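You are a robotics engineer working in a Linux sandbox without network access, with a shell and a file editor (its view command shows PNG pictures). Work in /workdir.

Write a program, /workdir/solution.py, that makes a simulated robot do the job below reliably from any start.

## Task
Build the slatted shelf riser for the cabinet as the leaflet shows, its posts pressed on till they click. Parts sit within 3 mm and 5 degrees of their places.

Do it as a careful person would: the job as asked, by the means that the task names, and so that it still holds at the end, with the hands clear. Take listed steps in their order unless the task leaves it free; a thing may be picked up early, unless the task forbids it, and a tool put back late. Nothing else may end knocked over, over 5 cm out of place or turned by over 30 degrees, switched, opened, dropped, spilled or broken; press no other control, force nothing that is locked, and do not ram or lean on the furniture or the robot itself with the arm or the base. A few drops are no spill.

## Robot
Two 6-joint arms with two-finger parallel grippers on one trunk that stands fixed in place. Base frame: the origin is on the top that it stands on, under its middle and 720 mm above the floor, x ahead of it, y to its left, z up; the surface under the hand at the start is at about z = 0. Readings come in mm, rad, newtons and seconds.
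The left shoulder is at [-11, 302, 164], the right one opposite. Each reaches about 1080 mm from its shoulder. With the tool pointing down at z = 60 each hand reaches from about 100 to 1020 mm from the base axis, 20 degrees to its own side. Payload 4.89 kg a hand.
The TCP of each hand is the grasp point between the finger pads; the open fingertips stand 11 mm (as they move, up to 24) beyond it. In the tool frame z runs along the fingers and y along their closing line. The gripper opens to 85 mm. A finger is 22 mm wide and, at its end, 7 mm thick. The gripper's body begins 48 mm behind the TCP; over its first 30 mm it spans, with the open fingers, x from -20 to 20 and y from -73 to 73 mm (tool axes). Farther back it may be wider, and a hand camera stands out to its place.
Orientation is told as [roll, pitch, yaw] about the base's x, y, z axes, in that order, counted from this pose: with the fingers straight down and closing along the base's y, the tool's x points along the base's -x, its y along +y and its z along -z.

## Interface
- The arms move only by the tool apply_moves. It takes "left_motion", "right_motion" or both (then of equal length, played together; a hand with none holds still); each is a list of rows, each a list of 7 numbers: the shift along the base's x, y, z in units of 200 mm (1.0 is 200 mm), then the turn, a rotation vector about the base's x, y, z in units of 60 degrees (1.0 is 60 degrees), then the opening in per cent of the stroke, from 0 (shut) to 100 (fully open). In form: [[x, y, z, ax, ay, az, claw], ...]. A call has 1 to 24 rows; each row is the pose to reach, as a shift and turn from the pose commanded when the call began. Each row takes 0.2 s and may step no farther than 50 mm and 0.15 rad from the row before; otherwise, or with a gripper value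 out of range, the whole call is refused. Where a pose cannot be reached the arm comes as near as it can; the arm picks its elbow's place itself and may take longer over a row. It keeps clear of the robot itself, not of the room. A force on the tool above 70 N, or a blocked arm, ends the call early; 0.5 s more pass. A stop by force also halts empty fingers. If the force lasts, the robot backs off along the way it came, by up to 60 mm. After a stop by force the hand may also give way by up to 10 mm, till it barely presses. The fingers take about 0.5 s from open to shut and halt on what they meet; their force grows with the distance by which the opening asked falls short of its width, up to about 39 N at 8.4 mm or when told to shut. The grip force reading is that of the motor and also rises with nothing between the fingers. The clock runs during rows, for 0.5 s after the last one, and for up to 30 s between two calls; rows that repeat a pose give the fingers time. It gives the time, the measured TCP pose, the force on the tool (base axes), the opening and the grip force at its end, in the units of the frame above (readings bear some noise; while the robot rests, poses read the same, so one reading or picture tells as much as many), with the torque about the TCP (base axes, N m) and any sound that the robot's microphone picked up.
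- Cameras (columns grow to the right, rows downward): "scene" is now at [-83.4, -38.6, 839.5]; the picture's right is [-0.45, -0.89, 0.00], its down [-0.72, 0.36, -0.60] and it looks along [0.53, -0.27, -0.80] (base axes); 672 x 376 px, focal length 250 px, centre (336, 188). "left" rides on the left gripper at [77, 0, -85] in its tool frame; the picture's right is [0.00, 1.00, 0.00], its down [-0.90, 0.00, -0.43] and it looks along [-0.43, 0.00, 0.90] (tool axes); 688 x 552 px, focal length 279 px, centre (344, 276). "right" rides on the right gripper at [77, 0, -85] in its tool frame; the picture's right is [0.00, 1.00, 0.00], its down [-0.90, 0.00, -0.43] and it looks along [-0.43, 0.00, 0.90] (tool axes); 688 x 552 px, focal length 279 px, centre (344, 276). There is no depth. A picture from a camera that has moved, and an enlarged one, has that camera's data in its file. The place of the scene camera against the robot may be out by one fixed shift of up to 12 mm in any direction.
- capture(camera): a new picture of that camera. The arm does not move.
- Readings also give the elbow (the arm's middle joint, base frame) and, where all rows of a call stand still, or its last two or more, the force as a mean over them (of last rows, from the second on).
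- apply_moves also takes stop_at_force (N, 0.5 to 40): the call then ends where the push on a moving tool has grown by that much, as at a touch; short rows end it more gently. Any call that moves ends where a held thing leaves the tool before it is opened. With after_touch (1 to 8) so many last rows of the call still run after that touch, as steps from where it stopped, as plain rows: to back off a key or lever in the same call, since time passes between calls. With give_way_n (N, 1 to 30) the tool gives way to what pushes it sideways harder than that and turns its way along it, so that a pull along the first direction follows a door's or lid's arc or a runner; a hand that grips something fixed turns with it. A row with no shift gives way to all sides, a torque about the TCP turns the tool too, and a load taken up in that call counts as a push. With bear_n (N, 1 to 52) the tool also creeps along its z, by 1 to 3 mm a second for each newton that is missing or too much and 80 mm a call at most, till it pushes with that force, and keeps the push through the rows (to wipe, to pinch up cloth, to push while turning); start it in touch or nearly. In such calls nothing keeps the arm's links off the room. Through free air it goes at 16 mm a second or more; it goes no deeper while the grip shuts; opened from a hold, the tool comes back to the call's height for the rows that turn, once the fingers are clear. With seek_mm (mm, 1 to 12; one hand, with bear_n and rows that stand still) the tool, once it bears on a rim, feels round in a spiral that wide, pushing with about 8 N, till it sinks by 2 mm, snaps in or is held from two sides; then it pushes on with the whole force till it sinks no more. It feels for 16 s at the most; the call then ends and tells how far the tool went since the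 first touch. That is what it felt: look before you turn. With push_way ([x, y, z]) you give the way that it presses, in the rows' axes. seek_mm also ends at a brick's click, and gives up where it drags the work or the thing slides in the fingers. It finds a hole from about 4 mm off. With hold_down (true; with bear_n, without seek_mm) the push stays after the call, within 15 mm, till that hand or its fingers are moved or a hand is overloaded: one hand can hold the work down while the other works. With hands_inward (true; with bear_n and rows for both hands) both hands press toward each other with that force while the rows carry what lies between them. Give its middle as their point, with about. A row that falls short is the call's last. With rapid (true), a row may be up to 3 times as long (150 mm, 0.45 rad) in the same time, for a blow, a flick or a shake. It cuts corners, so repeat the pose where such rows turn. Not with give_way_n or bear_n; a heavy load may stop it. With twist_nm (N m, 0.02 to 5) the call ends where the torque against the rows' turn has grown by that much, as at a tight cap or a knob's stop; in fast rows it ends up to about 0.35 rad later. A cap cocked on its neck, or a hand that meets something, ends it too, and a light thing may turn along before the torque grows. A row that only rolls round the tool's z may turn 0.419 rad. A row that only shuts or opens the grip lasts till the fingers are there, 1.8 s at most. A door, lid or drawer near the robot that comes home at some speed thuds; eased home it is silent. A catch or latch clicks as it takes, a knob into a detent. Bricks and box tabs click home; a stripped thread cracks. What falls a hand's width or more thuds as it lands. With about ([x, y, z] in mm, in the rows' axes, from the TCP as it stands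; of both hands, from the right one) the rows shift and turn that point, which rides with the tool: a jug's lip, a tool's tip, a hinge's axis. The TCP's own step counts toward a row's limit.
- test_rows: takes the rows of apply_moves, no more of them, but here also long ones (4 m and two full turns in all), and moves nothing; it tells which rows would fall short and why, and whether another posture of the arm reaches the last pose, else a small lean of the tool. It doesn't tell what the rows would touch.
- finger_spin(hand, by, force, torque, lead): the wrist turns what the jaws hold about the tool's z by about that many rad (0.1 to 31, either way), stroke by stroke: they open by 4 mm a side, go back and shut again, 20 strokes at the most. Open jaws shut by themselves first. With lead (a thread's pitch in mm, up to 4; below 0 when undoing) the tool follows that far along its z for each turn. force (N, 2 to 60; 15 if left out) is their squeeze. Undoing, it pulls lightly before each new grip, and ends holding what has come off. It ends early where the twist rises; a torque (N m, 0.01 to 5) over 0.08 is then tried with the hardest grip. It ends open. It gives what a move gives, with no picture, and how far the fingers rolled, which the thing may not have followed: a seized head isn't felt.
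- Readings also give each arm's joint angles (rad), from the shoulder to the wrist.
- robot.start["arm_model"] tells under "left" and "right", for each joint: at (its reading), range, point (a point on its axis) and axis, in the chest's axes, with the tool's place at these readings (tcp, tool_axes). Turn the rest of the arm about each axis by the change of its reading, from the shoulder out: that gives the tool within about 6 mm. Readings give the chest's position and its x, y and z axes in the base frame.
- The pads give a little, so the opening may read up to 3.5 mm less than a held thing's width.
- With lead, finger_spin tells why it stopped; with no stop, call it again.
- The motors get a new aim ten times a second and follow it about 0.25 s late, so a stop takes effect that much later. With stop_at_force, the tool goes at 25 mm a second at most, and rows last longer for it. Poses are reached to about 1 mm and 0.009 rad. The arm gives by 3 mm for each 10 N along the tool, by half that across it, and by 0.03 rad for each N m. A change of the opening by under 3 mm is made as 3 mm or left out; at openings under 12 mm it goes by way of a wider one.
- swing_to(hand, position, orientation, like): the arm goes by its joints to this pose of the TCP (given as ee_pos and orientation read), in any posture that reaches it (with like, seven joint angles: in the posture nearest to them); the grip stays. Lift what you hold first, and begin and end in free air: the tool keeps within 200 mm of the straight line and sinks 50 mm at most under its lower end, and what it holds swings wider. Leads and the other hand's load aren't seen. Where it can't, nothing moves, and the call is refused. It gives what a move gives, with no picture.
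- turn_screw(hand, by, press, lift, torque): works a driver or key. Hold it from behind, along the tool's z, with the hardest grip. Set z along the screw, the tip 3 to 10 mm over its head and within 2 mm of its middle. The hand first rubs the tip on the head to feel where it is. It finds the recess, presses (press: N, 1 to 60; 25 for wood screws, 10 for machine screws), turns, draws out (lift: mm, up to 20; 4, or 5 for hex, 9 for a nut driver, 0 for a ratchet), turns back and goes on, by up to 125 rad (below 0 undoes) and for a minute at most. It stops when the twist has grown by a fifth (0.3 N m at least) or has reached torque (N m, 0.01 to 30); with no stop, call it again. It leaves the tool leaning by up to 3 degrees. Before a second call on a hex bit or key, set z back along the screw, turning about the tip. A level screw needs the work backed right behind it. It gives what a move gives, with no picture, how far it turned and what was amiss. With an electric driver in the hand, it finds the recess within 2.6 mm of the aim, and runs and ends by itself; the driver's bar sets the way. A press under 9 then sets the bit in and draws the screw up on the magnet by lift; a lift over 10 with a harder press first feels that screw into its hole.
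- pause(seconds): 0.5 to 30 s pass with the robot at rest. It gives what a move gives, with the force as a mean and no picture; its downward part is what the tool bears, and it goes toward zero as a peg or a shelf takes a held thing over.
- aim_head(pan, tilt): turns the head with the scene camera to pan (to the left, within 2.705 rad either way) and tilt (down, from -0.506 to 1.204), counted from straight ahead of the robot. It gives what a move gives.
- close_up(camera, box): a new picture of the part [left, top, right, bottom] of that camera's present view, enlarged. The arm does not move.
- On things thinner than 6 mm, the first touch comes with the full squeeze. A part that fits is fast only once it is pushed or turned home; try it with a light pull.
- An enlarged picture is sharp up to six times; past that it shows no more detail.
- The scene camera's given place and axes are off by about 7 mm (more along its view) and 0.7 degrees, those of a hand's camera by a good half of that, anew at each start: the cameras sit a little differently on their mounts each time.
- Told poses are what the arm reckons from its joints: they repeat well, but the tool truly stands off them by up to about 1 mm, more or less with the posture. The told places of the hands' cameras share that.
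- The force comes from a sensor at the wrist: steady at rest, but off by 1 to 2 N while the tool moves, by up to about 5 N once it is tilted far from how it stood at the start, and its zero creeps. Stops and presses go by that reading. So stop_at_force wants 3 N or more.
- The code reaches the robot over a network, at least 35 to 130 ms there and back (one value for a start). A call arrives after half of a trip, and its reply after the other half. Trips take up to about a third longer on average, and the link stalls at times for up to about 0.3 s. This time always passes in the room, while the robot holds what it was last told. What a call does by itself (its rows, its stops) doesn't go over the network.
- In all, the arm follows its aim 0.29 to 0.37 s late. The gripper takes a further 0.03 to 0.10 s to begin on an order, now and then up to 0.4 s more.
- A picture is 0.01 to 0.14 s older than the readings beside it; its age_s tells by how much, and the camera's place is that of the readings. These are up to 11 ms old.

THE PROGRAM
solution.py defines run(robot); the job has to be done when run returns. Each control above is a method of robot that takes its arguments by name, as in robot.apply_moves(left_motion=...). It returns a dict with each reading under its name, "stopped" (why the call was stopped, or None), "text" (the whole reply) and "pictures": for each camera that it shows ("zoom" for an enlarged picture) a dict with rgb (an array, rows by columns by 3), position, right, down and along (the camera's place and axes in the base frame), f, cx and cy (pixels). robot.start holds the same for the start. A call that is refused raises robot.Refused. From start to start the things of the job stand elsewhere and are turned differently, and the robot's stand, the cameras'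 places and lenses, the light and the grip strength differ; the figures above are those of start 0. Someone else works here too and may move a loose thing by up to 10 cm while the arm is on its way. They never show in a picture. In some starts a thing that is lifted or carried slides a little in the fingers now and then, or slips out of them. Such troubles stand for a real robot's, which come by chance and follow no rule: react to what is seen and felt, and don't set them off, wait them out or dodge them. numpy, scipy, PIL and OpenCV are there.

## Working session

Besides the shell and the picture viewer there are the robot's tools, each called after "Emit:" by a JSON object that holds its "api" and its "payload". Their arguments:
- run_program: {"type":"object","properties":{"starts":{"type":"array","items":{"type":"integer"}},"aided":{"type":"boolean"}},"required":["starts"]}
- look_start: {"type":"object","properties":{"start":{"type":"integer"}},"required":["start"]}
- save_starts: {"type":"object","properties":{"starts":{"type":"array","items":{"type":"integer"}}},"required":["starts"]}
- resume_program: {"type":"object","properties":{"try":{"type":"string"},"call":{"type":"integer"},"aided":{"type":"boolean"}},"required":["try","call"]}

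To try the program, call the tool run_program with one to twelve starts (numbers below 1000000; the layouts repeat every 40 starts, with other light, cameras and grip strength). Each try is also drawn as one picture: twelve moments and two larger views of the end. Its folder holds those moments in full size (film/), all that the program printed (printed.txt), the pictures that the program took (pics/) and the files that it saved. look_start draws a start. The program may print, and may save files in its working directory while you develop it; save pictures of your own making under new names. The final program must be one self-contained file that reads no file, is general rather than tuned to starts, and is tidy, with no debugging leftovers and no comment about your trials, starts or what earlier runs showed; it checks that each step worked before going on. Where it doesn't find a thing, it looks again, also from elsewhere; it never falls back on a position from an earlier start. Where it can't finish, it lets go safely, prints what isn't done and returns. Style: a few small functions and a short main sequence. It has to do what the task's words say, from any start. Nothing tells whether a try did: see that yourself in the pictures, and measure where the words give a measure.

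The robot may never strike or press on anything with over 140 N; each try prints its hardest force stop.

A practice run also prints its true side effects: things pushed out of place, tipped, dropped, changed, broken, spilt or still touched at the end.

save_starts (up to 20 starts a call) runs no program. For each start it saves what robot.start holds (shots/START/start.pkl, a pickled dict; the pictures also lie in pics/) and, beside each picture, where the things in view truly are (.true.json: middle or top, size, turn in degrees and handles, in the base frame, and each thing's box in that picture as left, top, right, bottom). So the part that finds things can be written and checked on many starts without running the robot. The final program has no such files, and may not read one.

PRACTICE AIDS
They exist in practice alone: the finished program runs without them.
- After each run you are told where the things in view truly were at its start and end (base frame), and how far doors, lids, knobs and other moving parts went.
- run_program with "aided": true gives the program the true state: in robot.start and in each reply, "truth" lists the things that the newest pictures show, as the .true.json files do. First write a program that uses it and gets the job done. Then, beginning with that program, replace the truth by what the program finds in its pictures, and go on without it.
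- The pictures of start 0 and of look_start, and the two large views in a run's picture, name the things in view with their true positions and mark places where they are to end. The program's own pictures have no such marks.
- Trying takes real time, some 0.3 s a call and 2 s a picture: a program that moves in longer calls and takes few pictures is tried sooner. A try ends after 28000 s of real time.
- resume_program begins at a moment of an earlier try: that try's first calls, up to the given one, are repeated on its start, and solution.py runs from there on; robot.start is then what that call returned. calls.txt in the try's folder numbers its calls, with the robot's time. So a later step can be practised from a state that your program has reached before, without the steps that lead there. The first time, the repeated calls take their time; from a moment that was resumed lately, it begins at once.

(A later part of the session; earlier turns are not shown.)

```bash
cd /workdir; cat geo.py vis.py find.py
```

```text
import functools
import itertools
from contextlib import suppress

import cv2
import numpy as np
from scipy import ndimage
from scipy.spatial.transform import Rotation

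# ---------------------------------------------------------------- poses (mm, degrees)


def pose(xyz=(0, 0, 0), yaw=0.0, pitch=0.0, roll=0.0):
    T = np.eye(4)
    T[:3, :3] = Rotation.from_euler("ZYX", [yaw, pitch, roll], degrees=True).as_matrix()
    T[:3, 3] = xyz
    return T


def from_twist(t):
    T = np.eye(4)
    T[:3, :3] = Rotation.from_rotvec(t[3:], degrees=True).as_matrix()
    T[:3, 3] = t[:3]
    return T


def to_twist(T):
    return np.r_[T[:3, 3], Rotation.from_matrix(T[:3, :3]).as_rotvec(degrees=True)]


def apply(T, points):
    return np.asarray(points, float) @ T[:3, :3].T + T[:3, 3]


def shifted(T, offset):
    return pose(offset) @ T


def raised(T, by):
    return shifted(T, (0, 0, by))


def between(A, B, share):
    T = from_twist(share * to_twist(B @ inv(A))) @ A
    T[:3, 3] = A[:3, 3] + share * (B[:3, 3] - A[:3, 3])
    return T


def heading(v):
    return np.degrees(np.arctan2(v[1], v[0]))


def wrap(angle, period=360):
    return (angle + period / 2) % period - period / 2


inv, norm = np.linalg.inv, np.linalg.norm
SIGNS = np.array(list(itertools.product((-1, 1), repeat=3)), float)
DOWN = np.diag([-1.0, 1.0, -1.0, 1.0])
from geo import *

# ---------------------------------------------------------------- shapes

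METAL, BLACK, PIN, HAND = 1, 2, 3, 4


class Shape:
    """Boxes (middle, size, material) and round holes (middle, radius), with points along their edges."""

    def __init__(self, boxes, holes=()):
        self.boxes = boxes
        self.mid = np.array([b[0] for b in boxes], float)
        self.half = np.array([b[1] for b in boxes], float) / 2
        self.material = np.array([b[2] for b in boxes])
        self.corners = self.mid[:, None] + SIGNS * self.half[:, None]
        marks = []
        for corners, material in zip(self.corners, self.material):
            for a, b in itertools.combinations(range(8), 2):
                span = corners[b] - corners[a]
                if a ^ b in (1, 2, 4) and norm(span) > (6 if material == PIN else 4):
                    n = int(np.clip(norm(span) / 3.5, 4 if material == PIN else 2, 24))
                    marks += [(corners[a] + span * (k + 1) / (n + 1), span / norm(span), 0) for k in range(n)]
        for middle, radius in holes:
            for a in np.radians(np.arange(0, 360, 22.5)):
                marks.append((middle + radius * np.array([np.cos(a), np.sin(a), 0]), (-np.sin(a), np.cos(a), 0), 1))
        self.points, self.tangents, self.on_hole = (np.array(column) for column in zip(*marks))


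class Thing:
    def __init__(self, shape, T):
        self.shape, self.T = shape, T

    @property
    def place(self):
        return self.T[:3, 3]

    @property
    def lowest(self):
        return apply(self.T, self.shape.corners)[..., 2].min()

    def distances(self, points):
        """Signed distance of each point from the nearest box."""
        out = abs(apply(inv(self.T), points)[:, None] - self.shape.mid) - self.shape.half
        return (norm(np.maximum(out, 0), axis=2) + np.minimum(out.max(2), 0)).min(1)


def cast(origin, rays, things):
    """First hit of each ray: how far along it, on which material, and the normal of that face."""
    depth, material, normal = np.full(len(rays), np.inf), np.zeros(len(rays), int), np.zeros((len(rays), 3))
    index = np.arange(len(rays))
    for thing in things:
        s, R = thing.shape, thing.T[:3, :3]
        slope = 1 / (rays @ R + 1e-12)[:, None]
        middle, spread = (s.mid - (origin - thing.T[:3, 3]) @ R) * slope, s.half * abs(slope)
        enter = (middle - spread).max(2)
        enter[(enter > (middle + spread).min(2)) | (enter < 0)] = np.inf
        box = enter.argmin(1)
        hit = enter[index, box] < depth
        depth[hit], material[hit] = enter[index, box][hit], s.material[box[hit]]
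        normal[hit] = R.T[(middle - spread)[index, box].argmax(1)[hit]]
    return depth, material, normal


# ---------------------------------------------------------------- pictures

MOUNT = np.array([[0, -0.9028, -0.4301, 77], [1, 0, 0, 0], [0, -0.4301, 0.9028, -84.2], [0, 0, 0, 1]])


def tip_reach(gap):
    """How far the fingertips stand beyond the TCP at this opening."""
    return float(np.interp(gap, [0, 20, 40, 60, 85], [24, 23.5, 22, 18.5, 11]))


@functools.cache
def hand_shape(gap):
    """Palm, body, camera with its bracket, plug, and the links of both fingers."""
    boxes = [((0, 0, -66), (38, 64, 36)), ((0, 0, -150), (76, 76, 140)), ((88, 0, -104), (30, 30, 32)),
             ((55, 0, -110), (40, 16, 8)), ((-46, 0, -97), (22, 26, 38))]
    tip = tip_reach(gap)
    for side in (-1, 1):
        boxes += [((0, side * (gap / 2 + 4), tip - 19), (23, 8, 38)), ((0, side * (gap / 2 + 9), tip - 27), (16, 10, 30)),
                  ((0, side * (gap / 2 + 16), tip - 47), (30, 32, 20)), ((0, side * (gap * 0.4 + 26), tip - 65), (38, 46, 22))]
    return Shape([(middle, size, HAND) for middle, size in boxes])


class View:
    """One picture of the right hand's camera. mount_error is the calibration that all views share."""
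    mount_error = np.eye(4)

    def __init__(self, picture, gap):
        self.f, self.centre = picture["f"], np.array([picture["cx"], picture["cy"]])
        self.rgb = cv2.GaussianBlur(picture["rgb"].astype(np.float32), (0, 0), 0.7)
        self.size = np.array(self.rgb.shape[1::-1])
        self.told = np.eye(4)
        self.told[:3] = np.array([picture[k] for k in ("right", "down", "along", "position")]).T
        self.told = from_twist(to_twist(self.told))
        self.tool = from_twist(to_twist(self.told @ inv(MOUNT)))
        self.hand, self.classes = Thing(hand_shape(round(gap)), self.tool), None
        self.gap = gap  #dev

    @property
    def T(self):
        return self.told @ View.mount_error

    def project(self, points):
        local = apply(inv(self.T), points)
        depth = np.maximum(local[..., 2], 1e-3)
        return self.centre - 0.5 + self.f * local[..., :2] / depth[..., None], depth

    def rays(self, pixels):
        return np.c_[(pixels + 0.5 - self.centre) / self.f, np.ones(len(pixels))] @ self.T[:3, :3].T

    def inside(self, pixels, margin=0):
        return ((pixels.T >= margin) & (pixels.T <= self.size[:, None] - 1 - margin)).all(0)


def sample(image, pixels):
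    flat = pixels.reshape(len(pixels), -1, 2).astype(np.float32)
    values = cv2.remap(image, flat, None, cv2.INTER_LINEAR, borderMode=cv2.BORDER_REPLICATE)
    return values.reshape(pixels.shape[:-1] + image.shape[2:])


# ---------------------------------------------------------------- fitting a shape to the edges in pictures


def expected_edges(view, thing, others):
    """The thing's edge points that this view should show, and on which side of each it is darker (0: unknown)."""
    s = thing.shape
    pixel, depth, normal = edge_normals(view, thing.T, s.points, s.tangents)
    keep = np.flatnonzero(view.inside(pixel, 3) & (depth > 20))
    pixel, depth, step = pixel[keep], depth[keep], normal[keep] * (0.3 * view.f / depth[keep])[:, None]
    scene = [thing, view.hand, *others]
    (d0, m0, n0), (d1, m1, n1) = (cast(view.T[:3, 3], view.rays(pixel + k * step), scene) for k in (-1, 1))
    visible = (np.minimum(d0, d1) > depth - 2.5) & (np.minimum(d0, d1) < depth + 2.5) & (m0 != HAND) & (m1 != HAND)
    crease = (m0 == METAL) & ((abs((n0 * n1).sum(1)) < 0.9) | (np.maximum(d0, d1) > depth + 5))
    hole = s.on_hole[keep] == 1
    facing = np.sign((view.T[:3, 3] - thing.T[:3, 3]) @ thing.T[:3, 2])
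    lighter = np.where(hole, facing, (m0 == BLACK) * 1.0 - (m1 == BLACK))
    chosen = visible & ((m0 != m1) | crease | hole)
    return keep[chosen], lighter[chosen]


def edge_normals(view, T, points, tangents):
    pixel, depth = view.project(apply(T, points))
    run = view.project(apply(T, points + 0.1 * tangents))[0] - pixel
    return pixel, depth, np.c_[-run[:, 1], run[:, 0]] / (norm(run, axis=1)[:, None] + 1e-9)


def match_edges(view, thing, chosen, lighter, reach):
    """Looks up to reach mm across each expected edge for the real one; gives those found, their normals and pixels."""
    points = thing.shape.points[chosen]
    pixel, depth, normal = edge_normals(view, thing.T, points, thing.shape.tangents[chosen])
    scale = view.f / depth
    step = np.maximum(reach * scale / 10, 0.5)
    across = np.arange(-12, 13)[None, :, None, None] * (step[:, None] * normal)[:, None, None]
    length = np.where(thing.shape.on_hole[chosen] == 1, 0.15, 0.5) * scale
    along = np.arange(-2, 3)[None, None, :, None] * (length[:, None] * normal[:, ::-1] * (1, -1))[:, None, None]
    profile = sample(view.rgb, pixel[:, None, None] + across + along).mean(2)
    change = profile[:, 2:] - profile[:, :-2]
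    slope = norm(change, axis=2) * (change.sum(2) * lighter[:, None] >= 0)
    peak = (slope[:, 1:-1] >= slope[:, :-2]) & (slope[:, 1:-1] > slope[:, 2:])
    contrast = slope[:, 1:-1] / (profile[:, 2:-2].mean(2) + 40)
    merit = peak * (contrast > 0.05) * np.sqrt(contrast) * np.exp(-np.linspace(-1, 1, 21) ** 2)
    best, row = merit.argmax(1), np.arange(len(points))
    a, b, c = (slope[row, best + k] for k in range(3))
    offset = (best - 10 + 0.5 * (a - c) / np.minimum(a - 2 * b + c, -1e-6)) * step
    found = merit[row, best] > 0
    return chosen[found], normal[found], (pixel + offset[:, None] * normal)[found]


def edge_equations(view, T, points, normal, target):
    """Distances (mm) from the projected points to their edges, their slopes by thing and by camera, pixel sizes."""
    relative = inv(view.T) @ T
    local = apply(relative, points)
    pixel, depth = view.project(apply(T, points))
    miss = ((pixel - target) * normal).sum(1) * depth / view.f
    grad = np.c_[normal, -(normal * local[:, :2]).sum(1) / depth]
    own = grad @ relative[:3, :3]
    slopes = np.c_[own, np.radians(np.cross(points, own)), -grad, -np.radians(np.cross(local, grad))]
    return miss, slopes, depth / view.f


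def fit(thing, views, spread, others=(), reaches=(6, 3, 1.5, 1), pivot=np.eye(4), calibrate=False):
    """Moves the thing, within about spread (three mm and three degree values in the pivot's axes), till its edges
    lie on those in the views. Gives the share of its edges that were found there, lengthwise or crosswise, whichever is less."""
    start, points, n = thing.T @ pivot, apply(inv(pivot), thing.shape.points), 12 if calibrate else 6
    prior = 1 / np.r_[spread, 4, 4, 4, 0.4, 0.4, 0.4][:n] ** 2
    for reach in reaches:
        edges = [(view, *expected_edges(view, thing, others)) for view in views]
        edges = [e for e in edges if len(e[1])]
        if not edges:
            return 0.0
        for _ in range(2):
            matches = [(view, *match_edges(view, thing, chosen, lighter, reach)) for view, chosen, lighter in edges]
            for _ in range(3):
                rows = [edge_equations(view, thing.T @ pivot, points[found], *rest) for view, found, *rest in matches]
                miss, slopes, size = map(np.concatenate, zip(*rows))
                noise = np.hypot(0.2 * reach, 0.5 * size)
                weight = 0.3 / noise ** 2 / (1 + (miss / noise) ** 2)
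                state = np.r_[to_twist(inv(start) @ thing.T @ pivot), to_twist(View.mount_error)][:n]
                J = slopes[:, :n]
                step = -np.linalg.solve((J.T * weight) @ J + np.diag(prior), (J.T * weight) @ miss + prior * state)
                thing.T = thing.T @ pivot @ from_twist(step[:6]) @ inv(pivot)
                if calibrate:
                    View.mount_error = View.mount_error @ from_twist(step[6:])
    expected = np.concatenate([e[1] for e in edges])
    met = np.concatenate([m[1] for m in matches])[abs(miss) < np.hypot(0.5, 0.8 * size)]
    lengthwise = abs(thing.shape.tangents[:, np.ptp(thing.shape.points, axis=0).argmax()]) > 0.99
    thing.shares = [(int(group[met].sum()), int(group[expected].sum())) for group in (lengthwise, ~lengthwise)]  #dev
    return float(min((group[met].sum() + 2) / (group[expected].sum() + 3) for group in (lengthwise, ~lengthwise)))
from vis import *

# ---------------------------------------------------------------- finding things on the bench

AREA, CELL = np.array([[-60, -1150], [700, 350]]), 2.0
WHITE, DARK, GREEN, BLUE = 1, 2, 3, 4


def colour_classes(view):
    """Per pixel: how surely it is bright metal, black plastic, the green bench top, a blue tray."""
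    if view.classes is None:
        r, g, b = np.log(view.rgb + 8).transpose(2, 0, 1)
        greenness, blueness, light = g - (r + b) / 2, (b - r) / 2, view.rgb.mean(2)
        plain = soft((0.2 - abs(blueness)) / 0.06)
        green = plain * soft((greenness - 0.095) / 0.03)
        bench = light[green > 0.9]
        light = light / (np.percentile(bench, 70) if bench.size > 2000 else 150)
        white = (plain - green) * soft((light - 0.85) / 0.2)
        dark = plain * soft((0.11 - greenness) / 0.04) * soft((0.58 - light) / 0.15)
        view.classes = np.dstack([white, dark, green, soft((blueness - 0.2) / 0.06)]).astype(np.float32)
    return view.classes


def soft(x):
    return np.clip(x + 0.5, 0, 1)


def uncovered(view, things):
    """Which pixels neither the hand nor one of these things covers."""
    mask = np.ones(view.rgb.shape[:2], np.uint8)
    for thing in (view.hand, *things):
        pixels, depth = view.project(apply(thing.T, thing.shape.corners))
        for outline in np.clip(pixels, -3000, 3000)[(depth.min(1) > 5) & (thing.shape.material > 0)]:
            cv2.fillConvexPoly(mask, cv2.convexHull(outline.astype(np.int32)), 0)
    return cv2.erode(mask, np.ones((3, 3), np.uint8))


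def top_views(views, height, known=()):
    """The colour classes of each view laid onto the level plane at this height, and where each view sees it."""
    xs, ys = (np.arange(low, high, CELL) for low, high in AREA.T)
    grid = np.dstack([*np.meshgrid(xs, ys), np.full((len(ys), len(xs)), height)])
    layers, seen = [], []
    for view in views:
        pixels = np.clip(view.project(grid)[0], -9, 9999).astype(np.float32)
        seen.append(cv2.remap(uncovered(view, known), pixels, None, cv2.INTER_NEAREST))
        layers.append(cv2.remap(colour_classes(view), pixels, None, cv2.INTER_LINEAR) * seen[-1][..., None])
    return np.array(layers), np.array(seen, np.float32)


def match_pattern(views, pattern, count, known=()):
    """The best level poses of a pattern: its height, the turn after which it repeats, and its patches
    (x, y, length, width, colour class; a negative class means any other colour)."""
    height, period, patches = pattern
    layers, seen = top_views(views, height, known)
    plan = layers.sum(0) / np.maximum(seen.sum(0), 1.5)[..., None]
    outline = cv2.convexHull(cv2.findNonZero(seen.sum(0)))[:, 0]
    best, best_yaw = np.zeros(plan.shape[:2], np.float32), np.zeros(plan.shape[:2])
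    for yaw in np.arange(0, period, 3.0):
        turn = pose(yaw=-yaw)[:2, :2]
        low, high = (outline @ turn.T).min(0), (outline @ turn.T).max(0)
        M, size = np.c_[turn, -low], tuple((high - low).astype(int) + 1)
        turned, score = cv2.split(cv2.warpAffine(plan, M, size)), 1.0
        for x, y, length, width, colour in patches:
            mean = cv2.blur(turned[abs(colour) - 1], (int(length / CELL) | 1, int(width / CELL) | 1))
            mean = cv2.warpAffine(mean, np.c_[np.eye(2), [-x / CELL, -y / CELL]], size, flags=cv2.INTER_NEAREST)
            score = score * (mean if colour > 0 else 1 - mean)
        score = cv2.warpAffine(score, M, plan.shape[1::-1], flags=cv2.WARP_INVERSE_MAP | cv2.INTER_LINEAR)
        best_yaw[score > best] = yaw
        best = np.maximum(best, score)
    found = []
    while len(found) < count and best.max() > 0.03:
        row, column = np.unravel_index(best.argmax(), best.shape)
        found.append(pose([*(AREA[0] + CELL * np.array([column, row])), height], best_yaw[row, column]))
        cv2.circle(best, (int(column), int(row)), int(max(18, 0.6 * max(p[1] for p in patches)) / CELL), 0, -1)
    return found


class Ground:
    """A map of the bench top: where it ends, and where nothing but the frame lies on it."""

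    def __init__(self, views, frame_corners):
        free = (top_views(views, 0)[0][..., GREEN - 1] > 0.6).any(0).astype(np.uint8)
        cv2.fillConvexPoly(free, cv2.convexHull(self.cells(frame_corners).round().astype(np.int32)), 1)
        free = cv2.morphologyEx(free, cv2.MORPH_CLOSE, np.ones((7, 7), np.uint8))
        self.distance = CELL * (ndimage.distance_transform_edt(free) - ndimage.distance_transform_edt(1 - free))
        self.outline = cv2.convexHull(cv2.findNonZero((self.distance > 25).astype(np.uint8)))
        cv2.imwrite("free.png", np.clip(self.distance * 4 + 100, 0, 255).astype(np.uint8)[::-1])  #dev

    @staticmethod
    def cells(points):
        return (points[..., :2] - AREA[0]) / CELL

    def margin(self, points):
        """The distance from each point to the nearest thing."""
        return ndimage.map_coordinates(self.distance, np.moveaxis(self.cells(points), -1, 0)[::-1], order=1)

    def bears(self, point):
        return CELL * cv2.pointPolygonTest(self.outline, self.cells(point).tolist(), True) > -35


def blackness(thing, views, others):
    """How many of the thing's black pieces look black, less those that don't."""
    black = thing.shape.material == BLACK
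    points = apply(thing.T, (thing.shape.corners[black] + thing.shape.mid[black, None]).reshape(-1, 3) / 2)
    total = 0.0
    for view in views:
        pixels = view.project(points)[0]
        shown = view.inside(pixels) & (cast(view.T[:3, 3], view.rays(pixels), [thing, view.hand, *others])[1] == BLACK)
        if shown.any():
            total += (2 * sample(colour_classes(view), pixels[shown])[:, DARK - 1] - 1).sum() / 8
    return total / len(views)
```

```bash
cd /workdir; cat parts.py arm.py plan.py
```

```text
from find import *

# ---------------------------------------------------------------- the parts

HALF_LONG, HALF_SHORT, PINS = 110.5, 85.5, (-80, -40, 0, 40, 80)
CORNERS = [(a * HALF_LONG, b * HALF_SHORT) for a in (-1, 1) for b in (-1, 1)]
ENDS = (-1, 1)

FRAME = Shape([((0, b * HALF_SHORT, 9.5), (202, 18.7, 14), METAL) for b in ENDS]
              + [((a * HALF_LONG, 0, 9.5), (18.7, 152, 14), METAL) for a in ENDS] + [((0, 0, 11.5), (202, 152, 2), 0)]
              + [((x, y, z), size, BLACK) for x, y in CORNERS
                 for z, size in ((9.5, (19, 19, 14)), (25, (14.2, 14.2, 17)), (35.25, (11, 11, 3.5)))])
FRAME_PATTERN = (18, 180, [(0, b * HALF_SHORT, 180, 10, WHITE) for b in ENDS] + [(a * HALF_LONG, 0, 10, 130, WHITE) for a in ENDS]
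                 + [(x, y, 14, 14, -WHITE) for x, y in CORNERS] + [(0, b * 104, 180, 6, -WHITE) for b in ENDS])
TRAY = Shape([((0, b * 128, 6), (300, 4, 12), PIN) for b in ENDS] + [((a * 148, 0, 6), (4, 260, 12), PIN) for a in ENDS])
TRAY_PATTERN = (12, 180, [(0, b * y, 260, 6, colour) for b in ENDS for y, colour in ((124, BLUE), (136, -BLUE))]
                + [(a * x, 0, 6, 220, colour) for a in ENDS for x, colour in ((144, BLUE), (156, -BLUE))])


class Kind(Shape):
    """A sort of part.
    holds: where fingers may take it: a point, and how far their tips reach past that.
    sides: the turns of the hand about it. twins: the turns of it that make no difference.
    sway: by how many degrees it commonly swings between the pads.
    ends: its points that must meet their mates. stroke: how far it goes down from where they meet."""

    def __init__(self, name, width, boxes, holds, sides, twins, sway, ends, stroke, holes=()):
        super().__init__(boxes, holes)
        self.name, self.width, self.holds, self.sides, self.twins = name, width, holds, sides, twins
        self.sway, self.ends, self.stroke = sway, np.array(ends), stroke


QUARTERS, HALVES = [pose(yaw=a) for a in (0, 90, 180, 270)], [pose(yaw=a) for a in (0, 180)]
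ROLLS = [pose(roll=a) for a in (0, 90, -90)]

POST = Kind("post", 19, [((0, 0, -1.75), (18.7, 18.7, 96.5), METAL), ((0, 0, 48.25), (18.9, 18.9, 3.5), BLACK)],
            holds=[((0, 0, 40), 23.5), ((0, 0, 25), 8)], sides=QUARTERS, twins=QUARTERS, sway=0.5, ends=[(0, 0, -50)], stroke=20.5)
RAIL = Kind("rail", 19, [((0, 0, 0), (152, 18.7, 18.7), METAL)]
            + [((x, 0, 13), size, PIN) for x in PINS for size in ((5.5, 2.2, 7.3), (2.2, 5.5, 7.3))]
            + [((b * HALF_SHORT, 0, z), size, BLACK) for b in ENDS
               for z, size in ((0, (18.9, 18.7, 18.7)), (-15.5, (9.5, 3.9, 12)), (-15.5, (3.9, 9.5, 12)), (-23, (5.5, 5.5, 3)))],
            holds=[((x, 0, 0), depth) for depth in (8, 2) for x in (20, -20, 60, -60)],
            sides=[roll @ half for roll in ROLLS for half in HALVES], twins=HALVES,
            sway=3, ends=[(b * HALF_SHORT, 0, -24) for b in ENDS], stroke=15)
SLAT = Kind("slat", 22, [((0, 0, 0), (240, 22, 10), METAL)], holes=[(np.array([a * HALF_LONG, 0, 5]), 3.5) for a in ENDS],
            holds=[((x, 0, 0), depth) for depth in (9, 3.5) for x in (15, -15, 45, -45)],
            sides=HALVES, twins=HALVES, sway=1, ends=[(a * HALF_LONG, 0, -5) for a in ENDS], stroke=9)

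SEATS = ([Thing(POST, pose((x, y, 66.5))) for x, y in CORNERS] + [Thing(RAIL, pose((a * HALF_LONG, 0, 126), 90)) for a in ENDS]
         + [Thing(SLAT, pose((0, y, 140.5))) for y in PINS])


def frame_with(seats):
    return Shape(FRAME.boxes + [(apply(seat.T, middle), abs(seat.T[:3, :3]) @ size, material)
                                for seat in seats for middle, size, material in seat.shape.boxes])


def bar_pattern(height, length, colour):
    return (height, 180, [(a * length / 4, 0, length / 2 - 10, 10, WHITE) for a in ENDS] * 2
            + [(a * (length / 2 + 9), 0, 10, 14, colour) for a in ENDS] + [(0, b * 23, length, 6, -WHITE) for b in ENDS])


# What shows a part from above, and the poses that it may have under that pattern.
CAP = [(0, 0, 14, 14, DARK)] * 2 + [(a * 18, 0, 8, 14, -DARK) for a in ENDS] + [(0, b * 18, 14, 8, -DARK) for b in ENDS]
LOOKS = ([(POST, (z, 1, CAP), [pose((0, 0, -50), a) for a in (0, 30, 60)]) for z in (104, 125)]
         + [(SLAT, bar_pattern(z, 240, -WHITE), [pose((0, 0, -5))]) for z in (24, 45, 150, 80)]
         + [(RAIL, bar_pattern(z, 152, DARK), [raised(roll, -9.5) for roll in ROLLS]) for z in (32, 55, 135)]
         + [(POST, bar_pattern(z, 100, -WHITE), [pose((0, 0, -9.5), pitch=a) for a in (90, -90)]) for z in (22, 40)])
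LEVEL, LYING, ASKEW = (8, 8, 0.3, 0.03, 0.03, 5), (6, 6, 6, 2, 2, 6), (6, 6, 6, 12, 12, 12)


def recognise(kind, guesses, views, others):
    """The part that the views show near one of the guessed poses, or None."""
    best, found = 0.55, None
    for T, spread in itertools.product(guesses, (LYING, ASKEW)):
        part = Thing(kind, T)
        share, black = fit(part, views, spread, others, (8, 5, 3, 1.5, 1)), blackness(part, views, others)
        part.note = (round(share, 2), round(float(black), 1))  #dev
        if share > 0.4 and share + 0.3 * black > best and part.lowest > -6:
            best, found = share + 0.3 * black, part
    return found


def search(wanted, views, known, ground):
    """Finds parts of the wanted kinds, one for each entry at most, that are not among the known things."""
    found, wanted = [], list(wanted)
    for kind, pattern, offsets in LOOKS:
        for T in match_pattern(views, pattern, wanted.count(kind) + 3, known + found) if kind in wanted else ():
            if kind in wanted and ground.bears(T[:3, 3]):
                part = recognise(kind, [T @ offset for offset in offsets], views, known + found)
                if part and all(thing.distances([part.place])[0] > 3 for thing in known + found):
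                    found.append(part)
                    wanted.remove(kind)
    return found


def off_seat(part, target):
    """How far the part's ends are from their places: sideways, and the higher one upward."""
    offsets = apply(part.T, part.shape.ends) - apply(target, part.shape.ends)
    return norm(offsets[:, :2], axis=1).max(), offsets[:, 2].max()


def sits_on(part, target):
    return any(max(np.abs(off_seat(part, target @ twin))) < 3 for twin in part.shape.twins) and part.T[2, 2] > 0.99
from parts import *

# ---------------------------------------------------------------- moving an arm

TRAVEL_HEIGHT, WRIST_HEIGHT, LOAD_HEIGHT = 245, 350, 165  # under way: the TCP, the wrist, and what hangs lowest
WRIST_LENGTH, WRIST_OFFSET = 242, 134  # from the wrist's middle to the TCP and to the upper arm's plane
IMAGE, FOCAL = np.array([688, 552]), 279


class Failed(Exception):
    """A step did not work."""


class OutOfReach(Failed):
    """The arm cannot get there, and has not tried."""


class Held:
    """A part in the hand: its kind, where it was taken from, and the tool's pose on it."""

    def __init__(self, part, grip):
        self.kind, self.home, self.grip = part.shape, part.T, grip

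    def at(self, tool):
        return Thing(self.kind, tool @ inv(self.grip))


def steps(poses, step):
    """The way through the poses, cut into steps of so many mm and 7.4 degrees at most."""
    path = [poses[0]]
    for start, end in zip(poses, poses[1:]):
        n = int(max(norm(end[:3, 3] - start[:3, 3]) / step, norm(to_twist(end @ inv(start))[3:]) / 7.4)) + 1
        path += [between(start, end, (k + 1) / n) for k in range(n)]
    return path


def aloft(T, held):
    """The pose, raised so far that the wrist, the hand and its load pass over everything on the bench."""
    wrist, lowest = apply(T, (0, 0, -WRIST_LENGTH)), (held.at(T) if held else Thing(hand_shape(85), T)).lowest
    return raised(T, max(0, TRAVEL_HEIGHT - T[2, 3], WRIST_HEIGHT - wrist[2], LOAD_HEIGHT - lowest))


class Arm:
    def __init__(self, robot, side):
        self.robot, self.side, self.opening, self.bias, self.held = robot, side, 85.0, np.zeros(3), None
        self.base = np.array([*robot.start["arm_model"][side]["point"][0][:2], 0])
        self.clicks = self.jolts = 0
        self.read(robot.start)

    def read(self, reply):
        get = lambda name: np.array(reply[f"{self.side}_{name}"])
        self.T = pose(get("ee_pos") + self.bias, *np.degrees(get("orientation"))[::-1]) @ DOWN
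        self.gap, self.force = float(get("finger_gap")), get("contact_force")
        self.clicks += any(word in str(reply.get("heard")) for word in ("snap", "click"))
        self.jolts += any(word in str(reply["stopped"]) for word in ("its limit", "blocked"))
        self.reply = reply  #dev

    def radius(self, point):
        return norm((point - self.base)[..., :2], axis=-1)

    def posture(self, T):
        """What a pose asks of the joints: the pan, the wrist's reach and height, and its lean, tilt and spin."""
        wrist = T @ pose((0, 0, -WRIST_LENGTH)) @ DOWN
        aside = np.arcsin(WRIST_OFFSET / max(self.radius(wrist[:3, 3]), WRIST_OFFSET))
        pan = heading(wrist[:3, 3] - self.base) - np.degrees(aside)
        local = inv(pose(self.base, pan)) @ wrist
        return np.r_[pan, local[0, 3], local[2, 3], Rotation.from_matrix(local[:3, :3]).as_euler("YXZ", degrees=True)]

    def wrist(self, pan, reach, height, lean, tilt=0, spin=0):
        return pose(self.base, pan) @ pose((reach, WRIST_OFFSET, height), 0, lean, tilt) @ pose(yaw=spin)

    def allows(self, T):
        """Whether the pose keeps the wrist off the shoulder, off its stops, and from lying straight."""
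        _, reach, _, lean, tilt, spin = self.posture(T)
        return reach > 125 and -70 < lean < 120 and abs(tilt) < 70 and abs(spin) < 172

    def housings(self, T):
        """Middles of the two wrist housings, the forearm's end and the shoulder housing when the tool is at T."""
        posture = self.posture(T)
        shoulder = apply(pose(self.base, posture[0]), [(0, 165, 163)])
        return np.r_[apply(self.wrist(*posture[:4]), [(0, 0, 0), (-100, 0, 0), (-100, -127, 0)]), shoulder]

    def route(self, start, goal, held=None):
        """Up, across with all joints turning evenly, and down."""
        first, last = (self.posture(aloft(T, held)) for T in (start, goal))
        count = 2 + int((abs(last - first) / (20, 300, 300, 30, 30, 45)).max())
        tools = [self.wrist(*posture) @ DOWN @ pose((0, 0, WRIST_LENGTH)) for posture in np.linspace(first, last, count)]
        return [aloft(T, held) for T in tools] + [goal]

    def motion(self, origin, poses):
        """The poses as rows. A turn goes on past half a circle instead of jumping to the other side."""
        rows, last = [], np.zeros(3)
        for T in poses:
            turn = to_twist(T @ inv(origin))[3:]
            last = min(turn, turn * (1 - 360 / max(norm(turn), 1e-6)), key=lambda other: norm(other - last))
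            rows.append([*(T[:3, 3] - origin[:3, 3]) / 200, *last / 60, self.opening / 0.85])
        return {f"{self.side}_motion": np.round(rows, 6).tolist()}

    def reaches(self, poses):
        try:
            return "short" not in self.robot.test_rows(**self.motion(self.T, poses))["text"]
        except self.robot.Refused:
            log("REFUSED", __import__("sys").exc_info()[1])  #dev
            return False

    def move(self, *poses, step=44, **options):
        """Goes through the poses, step mm a row at most. False if it was stopped or fell short."""
        path = steps([self.T, *poses], step)
        path += [path[-1]] * (1 + (step > 20))
        for k in range(0, len(path) - 1, 24):
            rows = path[k + 1:k + 25]
            reply = self.robot.apply_moves(**self.motion(path[k], rows), **options)
            self.read(reply)
            if reply["stopped"] or norm(self.T[:3, 3] - rows[-1][:3, 3]) > 20:
                log_move(self, poses, options)  #dev
                return False
        log_move(self, poses, options)  #dev
        return True

    def go(self, *poses, **options):
        if not self.move(*poses, **options):
            raise Failed("the hand did not get where it was sent")

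    def travel(self, goal):
        route = self.route(self.T, goal, self.held)
        if not self.reaches(route):
            raise OutOfReach("the hand cannot get where it is needed")
        self.go(*route)

    def set_fingers(self, opening):
        self.opening = opening
        self.move(self.T)

    def look(self, at=None, zoom=1):
        if at is None:
            picture = self.robot.capture(camera=self.side)["pictures"][self.side]
        else:
            local = apply(inv(self.T @ MOUNT @ View.mount_error), at)
            size = (IMAGE / zoom).astype(int)
            corner = np.clip(IMAGE / 2 + FOCAL * local[:2] / local[2] - size / 2, 0, IMAGE - size).astype(int)
            picture = self.robot.close_up(camera=self.side, box=[*corner.tolist(), *(corner + size).tolist()])["pictures"]["zoom"]
        view = View(picture, self.gap)
        self.bias += 0.3 * (view.tool[:3, 3] - self.T[:3, 3])
        self.T = view.tool
        return view
from arm import *

# ---------------------------------------------------------------- planning grips

BACK_OFF = pose((0, 0, -55))


def clearance(arm, T, gap, things):
    """The least distance from the hand and the arm's housings to the bench and the things, with the tool at T."""
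    hand, housings = Thing(hand_shape(round(gap)), T), arm.housings(T)
    points = apply(T, hand.shape.points)
    room = min(points[:, 2].min() + 4, housings[:, 2].min() - 55)
    for thing in things:
        room = min(room, thing.distances(housings).min() - 55)
        if thing.distances([apply(T, (0, 0, -80))])[0] < 150:
            room = min(room, thing.distances(points).min(), hand.distances(apply(thing.T, thing.shape.points)).min())
    return room


def grips(kind):
    """Each way to hold a part: how awkward it is, the tool's pose on the part, and the opening to come with."""
    for (rank, (point, depth)), side, tilt, play in itertools.product(
            enumerate(kind.holds), kind.sides, (0, 15, -15, 30, -30, 45, -45), (15, 7)):
        back = tip_reach(kind.width) - (depth - 11 * abs(np.sin(np.radians(tilt)))) / np.cos(np.radians(tilt))
        grip = pose(point) @ side @ DOWN @ pose(pitch=tilt) @ pose((0, 0, -back))
        yield rank // 2 + abs(tilt) / 10 + (play < 15), grip, kind.width + play


def rank_transfers(arm, part, seat, failed_picks):
    """Each grip, opening and pose of the seated part that the wrist allows, the handiest first."""
    kind, options = part.shape, []
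    for (cost, grip, opening), twin in itertools.product(grips(kind), kind.twins):
        pick, put = part.T @ grip, seat @ twin @ grip
        if pick[2, 2] < -0.6 and put[2, 2] < 0.1 and arm.allows(pick) and arm.allows(put):
            out_of_view = abs(apply(inv(grip), kind.ends)[:, 0].max() - 95)
            cost += 0.5 * pick[0, 0] + 0.7 * put[0, 0] + 4 * pick[2, 2] + 0.015 * out_of_view
            cost += 3 * sum(norm(pick[:3, 3] - T[:3, 3]) < 5 and pick[:3, 2] @ T[:3, 2] > 0.99 for T in failed_picks)
            options.append((cost, grip, opening, seat @ twin))
    return [option[1:] for option in sorted(options, key=lambda option: option[0])]


def plan_transfer(arm, part, seat, things, failed_picks):
    """The handiest grip, opening and pose of the seated part that are free and in reach all the way."""
    options, width = rank_transfers(arm, part, seat, failed_picks), part.shape.width
    for margin in (3, 0.5, -2):
        for grip, opening, target in list(options):
            pick, put = part.T @ grip, target @ grip
            ends = ((pick, opening, [part]), (put, width + 8, []), (pick @ BACK_OFF, opening, []), (put @ BACK_OFF, opening, []))
            if all(clearance(arm, T, gap, things + more) >= margin for T, gap, more in ends):
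                carry = arm.route(pick, raised(put, -5), Held(part, grip))
                path = arm.route(arm.T, pick @ BACK_OFF) + [pick] + carry + [put @ BACK_OFF]
                if arm.reaches(path):
                    log("plan", part.shape.name, margin, len(path), "grip", brief(grip @ DOWN).round(), opening, "pick", brief(pick @ DOWN).round(), "put", brief(put @ DOWN).round(), arm.posture(put).round())  #dev
                    return grip, opening, target
                log("  r no way", brief(grip @ DOWN).round(), arm.posture(pick).round(), arm.posture(put).round())  #dev
                options = [other for other in options if other[0] is not grip or other[2] is not target]
    log("NO PLAN", part.shape.name, brief(part.T))  #dev
    return None


# ---------------------------------------------------------------- planning room for the work


def leaflet_beyond(frame, ground):
    """The leaflet's stand, as a slab that leans back from the first thing beyond the frame."""
    ahead = frame.place + np.outer(np.arange(100, 340), (1, 0, 0))
    front = ahead[np.argmax(np.r_[ground.margin(ahead[:-1]) < 0, True])]
    across = np.outer(np.arange(0, 400), (0, 1, 0))
    right, left = (np.argmax(np.r_[ground.margin(front + (25, 0, 0) + side * across) > 0, True]) for side in ENDS)
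    return Thing(Shape([((40, (left - right) / 2, 141), (80, left + right + 20, 282), PIN)]), pose((*front[:2], 0), pitch=20))


def next_slide(arm, frame, ground):
    """The next pose on the frame's way to where the arm has room to build on it; None once it is there."""
    turns, xs, ys = np.arange(-110, 111, 5.0), np.arange(-60, 161, 4.0), np.arange(-80, 81, 4.0)
    shifts = np.dstack([*np.meshgrid(xs, ys, indexing="ij"), np.zeros((len(xs), len(ys)))])
    outline = np.array([(x, y, 0) for x in np.linspace(-120, 120, 7) for y in np.linspace(-95, 95, 5) if abs(x) == 120 or abs(y) == 95])
    least = lambda measure, points: np.array([measure(apply(frame.T @ pose(yaw=turn), points)[:, None, None] + shifts).min(0) for turn in turns])
    margin, radius = least(ground.margin, outline), least(arm.radius, [(x, y, 0) for x, y in CORNERS + [(0, b * 100) for b in ENDS]])
    here = tuple(np.argmin(abs(axis)) for axis in (turns, xs, ys))
    regions = ndimage.label(margin >= min(margin[here], -6))[0]
    effort = 0.04 * norm(shifts, axis=2) + 0.3 * abs(turns)[:, None, None]
    merit = np.where(regions == regions[here], np.minimum(radius, 235) + 1.5 * np.minimum(margin, 10) - effort, -np.inf)
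    goal = np.unravel_index(merit.argmax(), merit.shape)
    log("slide: radius", radius[here].round(), "margin", margin[here].round(), "->", radius[goal].round(), margin[goal].round(), turns[goal[0]], shifts[goal[1:]])  #dev
    if merit[goal] < merit[here] + 8:
        return None
    if abs(turns[goal[0]]) > 30:
        turn = here[0] + 5 * int(np.sign(turns[goal[0]]))
        merit = np.minimum(margin[turn], 10) - 0.03 * norm(shifts, axis=2)
        goal = (turn, *np.unravel_index(merit.argmax(), merit.shape))
    return shifted(frame.T @ pose(yaw=turns[goal[0]]), shifts[goal[1:]])


def plan_slide(arm, frame, goal, things):
    """The tool's poses when it leads the frame to the goal by the corner that has farthest to go."""
    tops = [(x, y, 106 if frame.distances([apply(frame.T, (x, y, 100))])[0] < 0 else 43) for x, y in CORNERS]
    way = lambda grip: [between(frame.T, goal, share) @ grip for share in np.linspace(0, 1, 5)]
    ways = [way(pose(top) @ turn @ DOWN) for top in tops for turn in QUARTERS]
    ways.sort(key=lambda w: 10 * w[2][0, 0] - norm(w[-1][:3, 3] - w[0][:3, 3]) - 0.1 * arm.radius(w[-1][:3, 3]))
    for poses in ways:
        free = all(arm.allows(T) and clearance(arm, T, 32, things) > 3 for T in poses)
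        if free and arm.reaches(arm.route(arm.T, poses[0]) + poses):
            return poses
    raise Failed("there is no free corner to slide the frame by")
```

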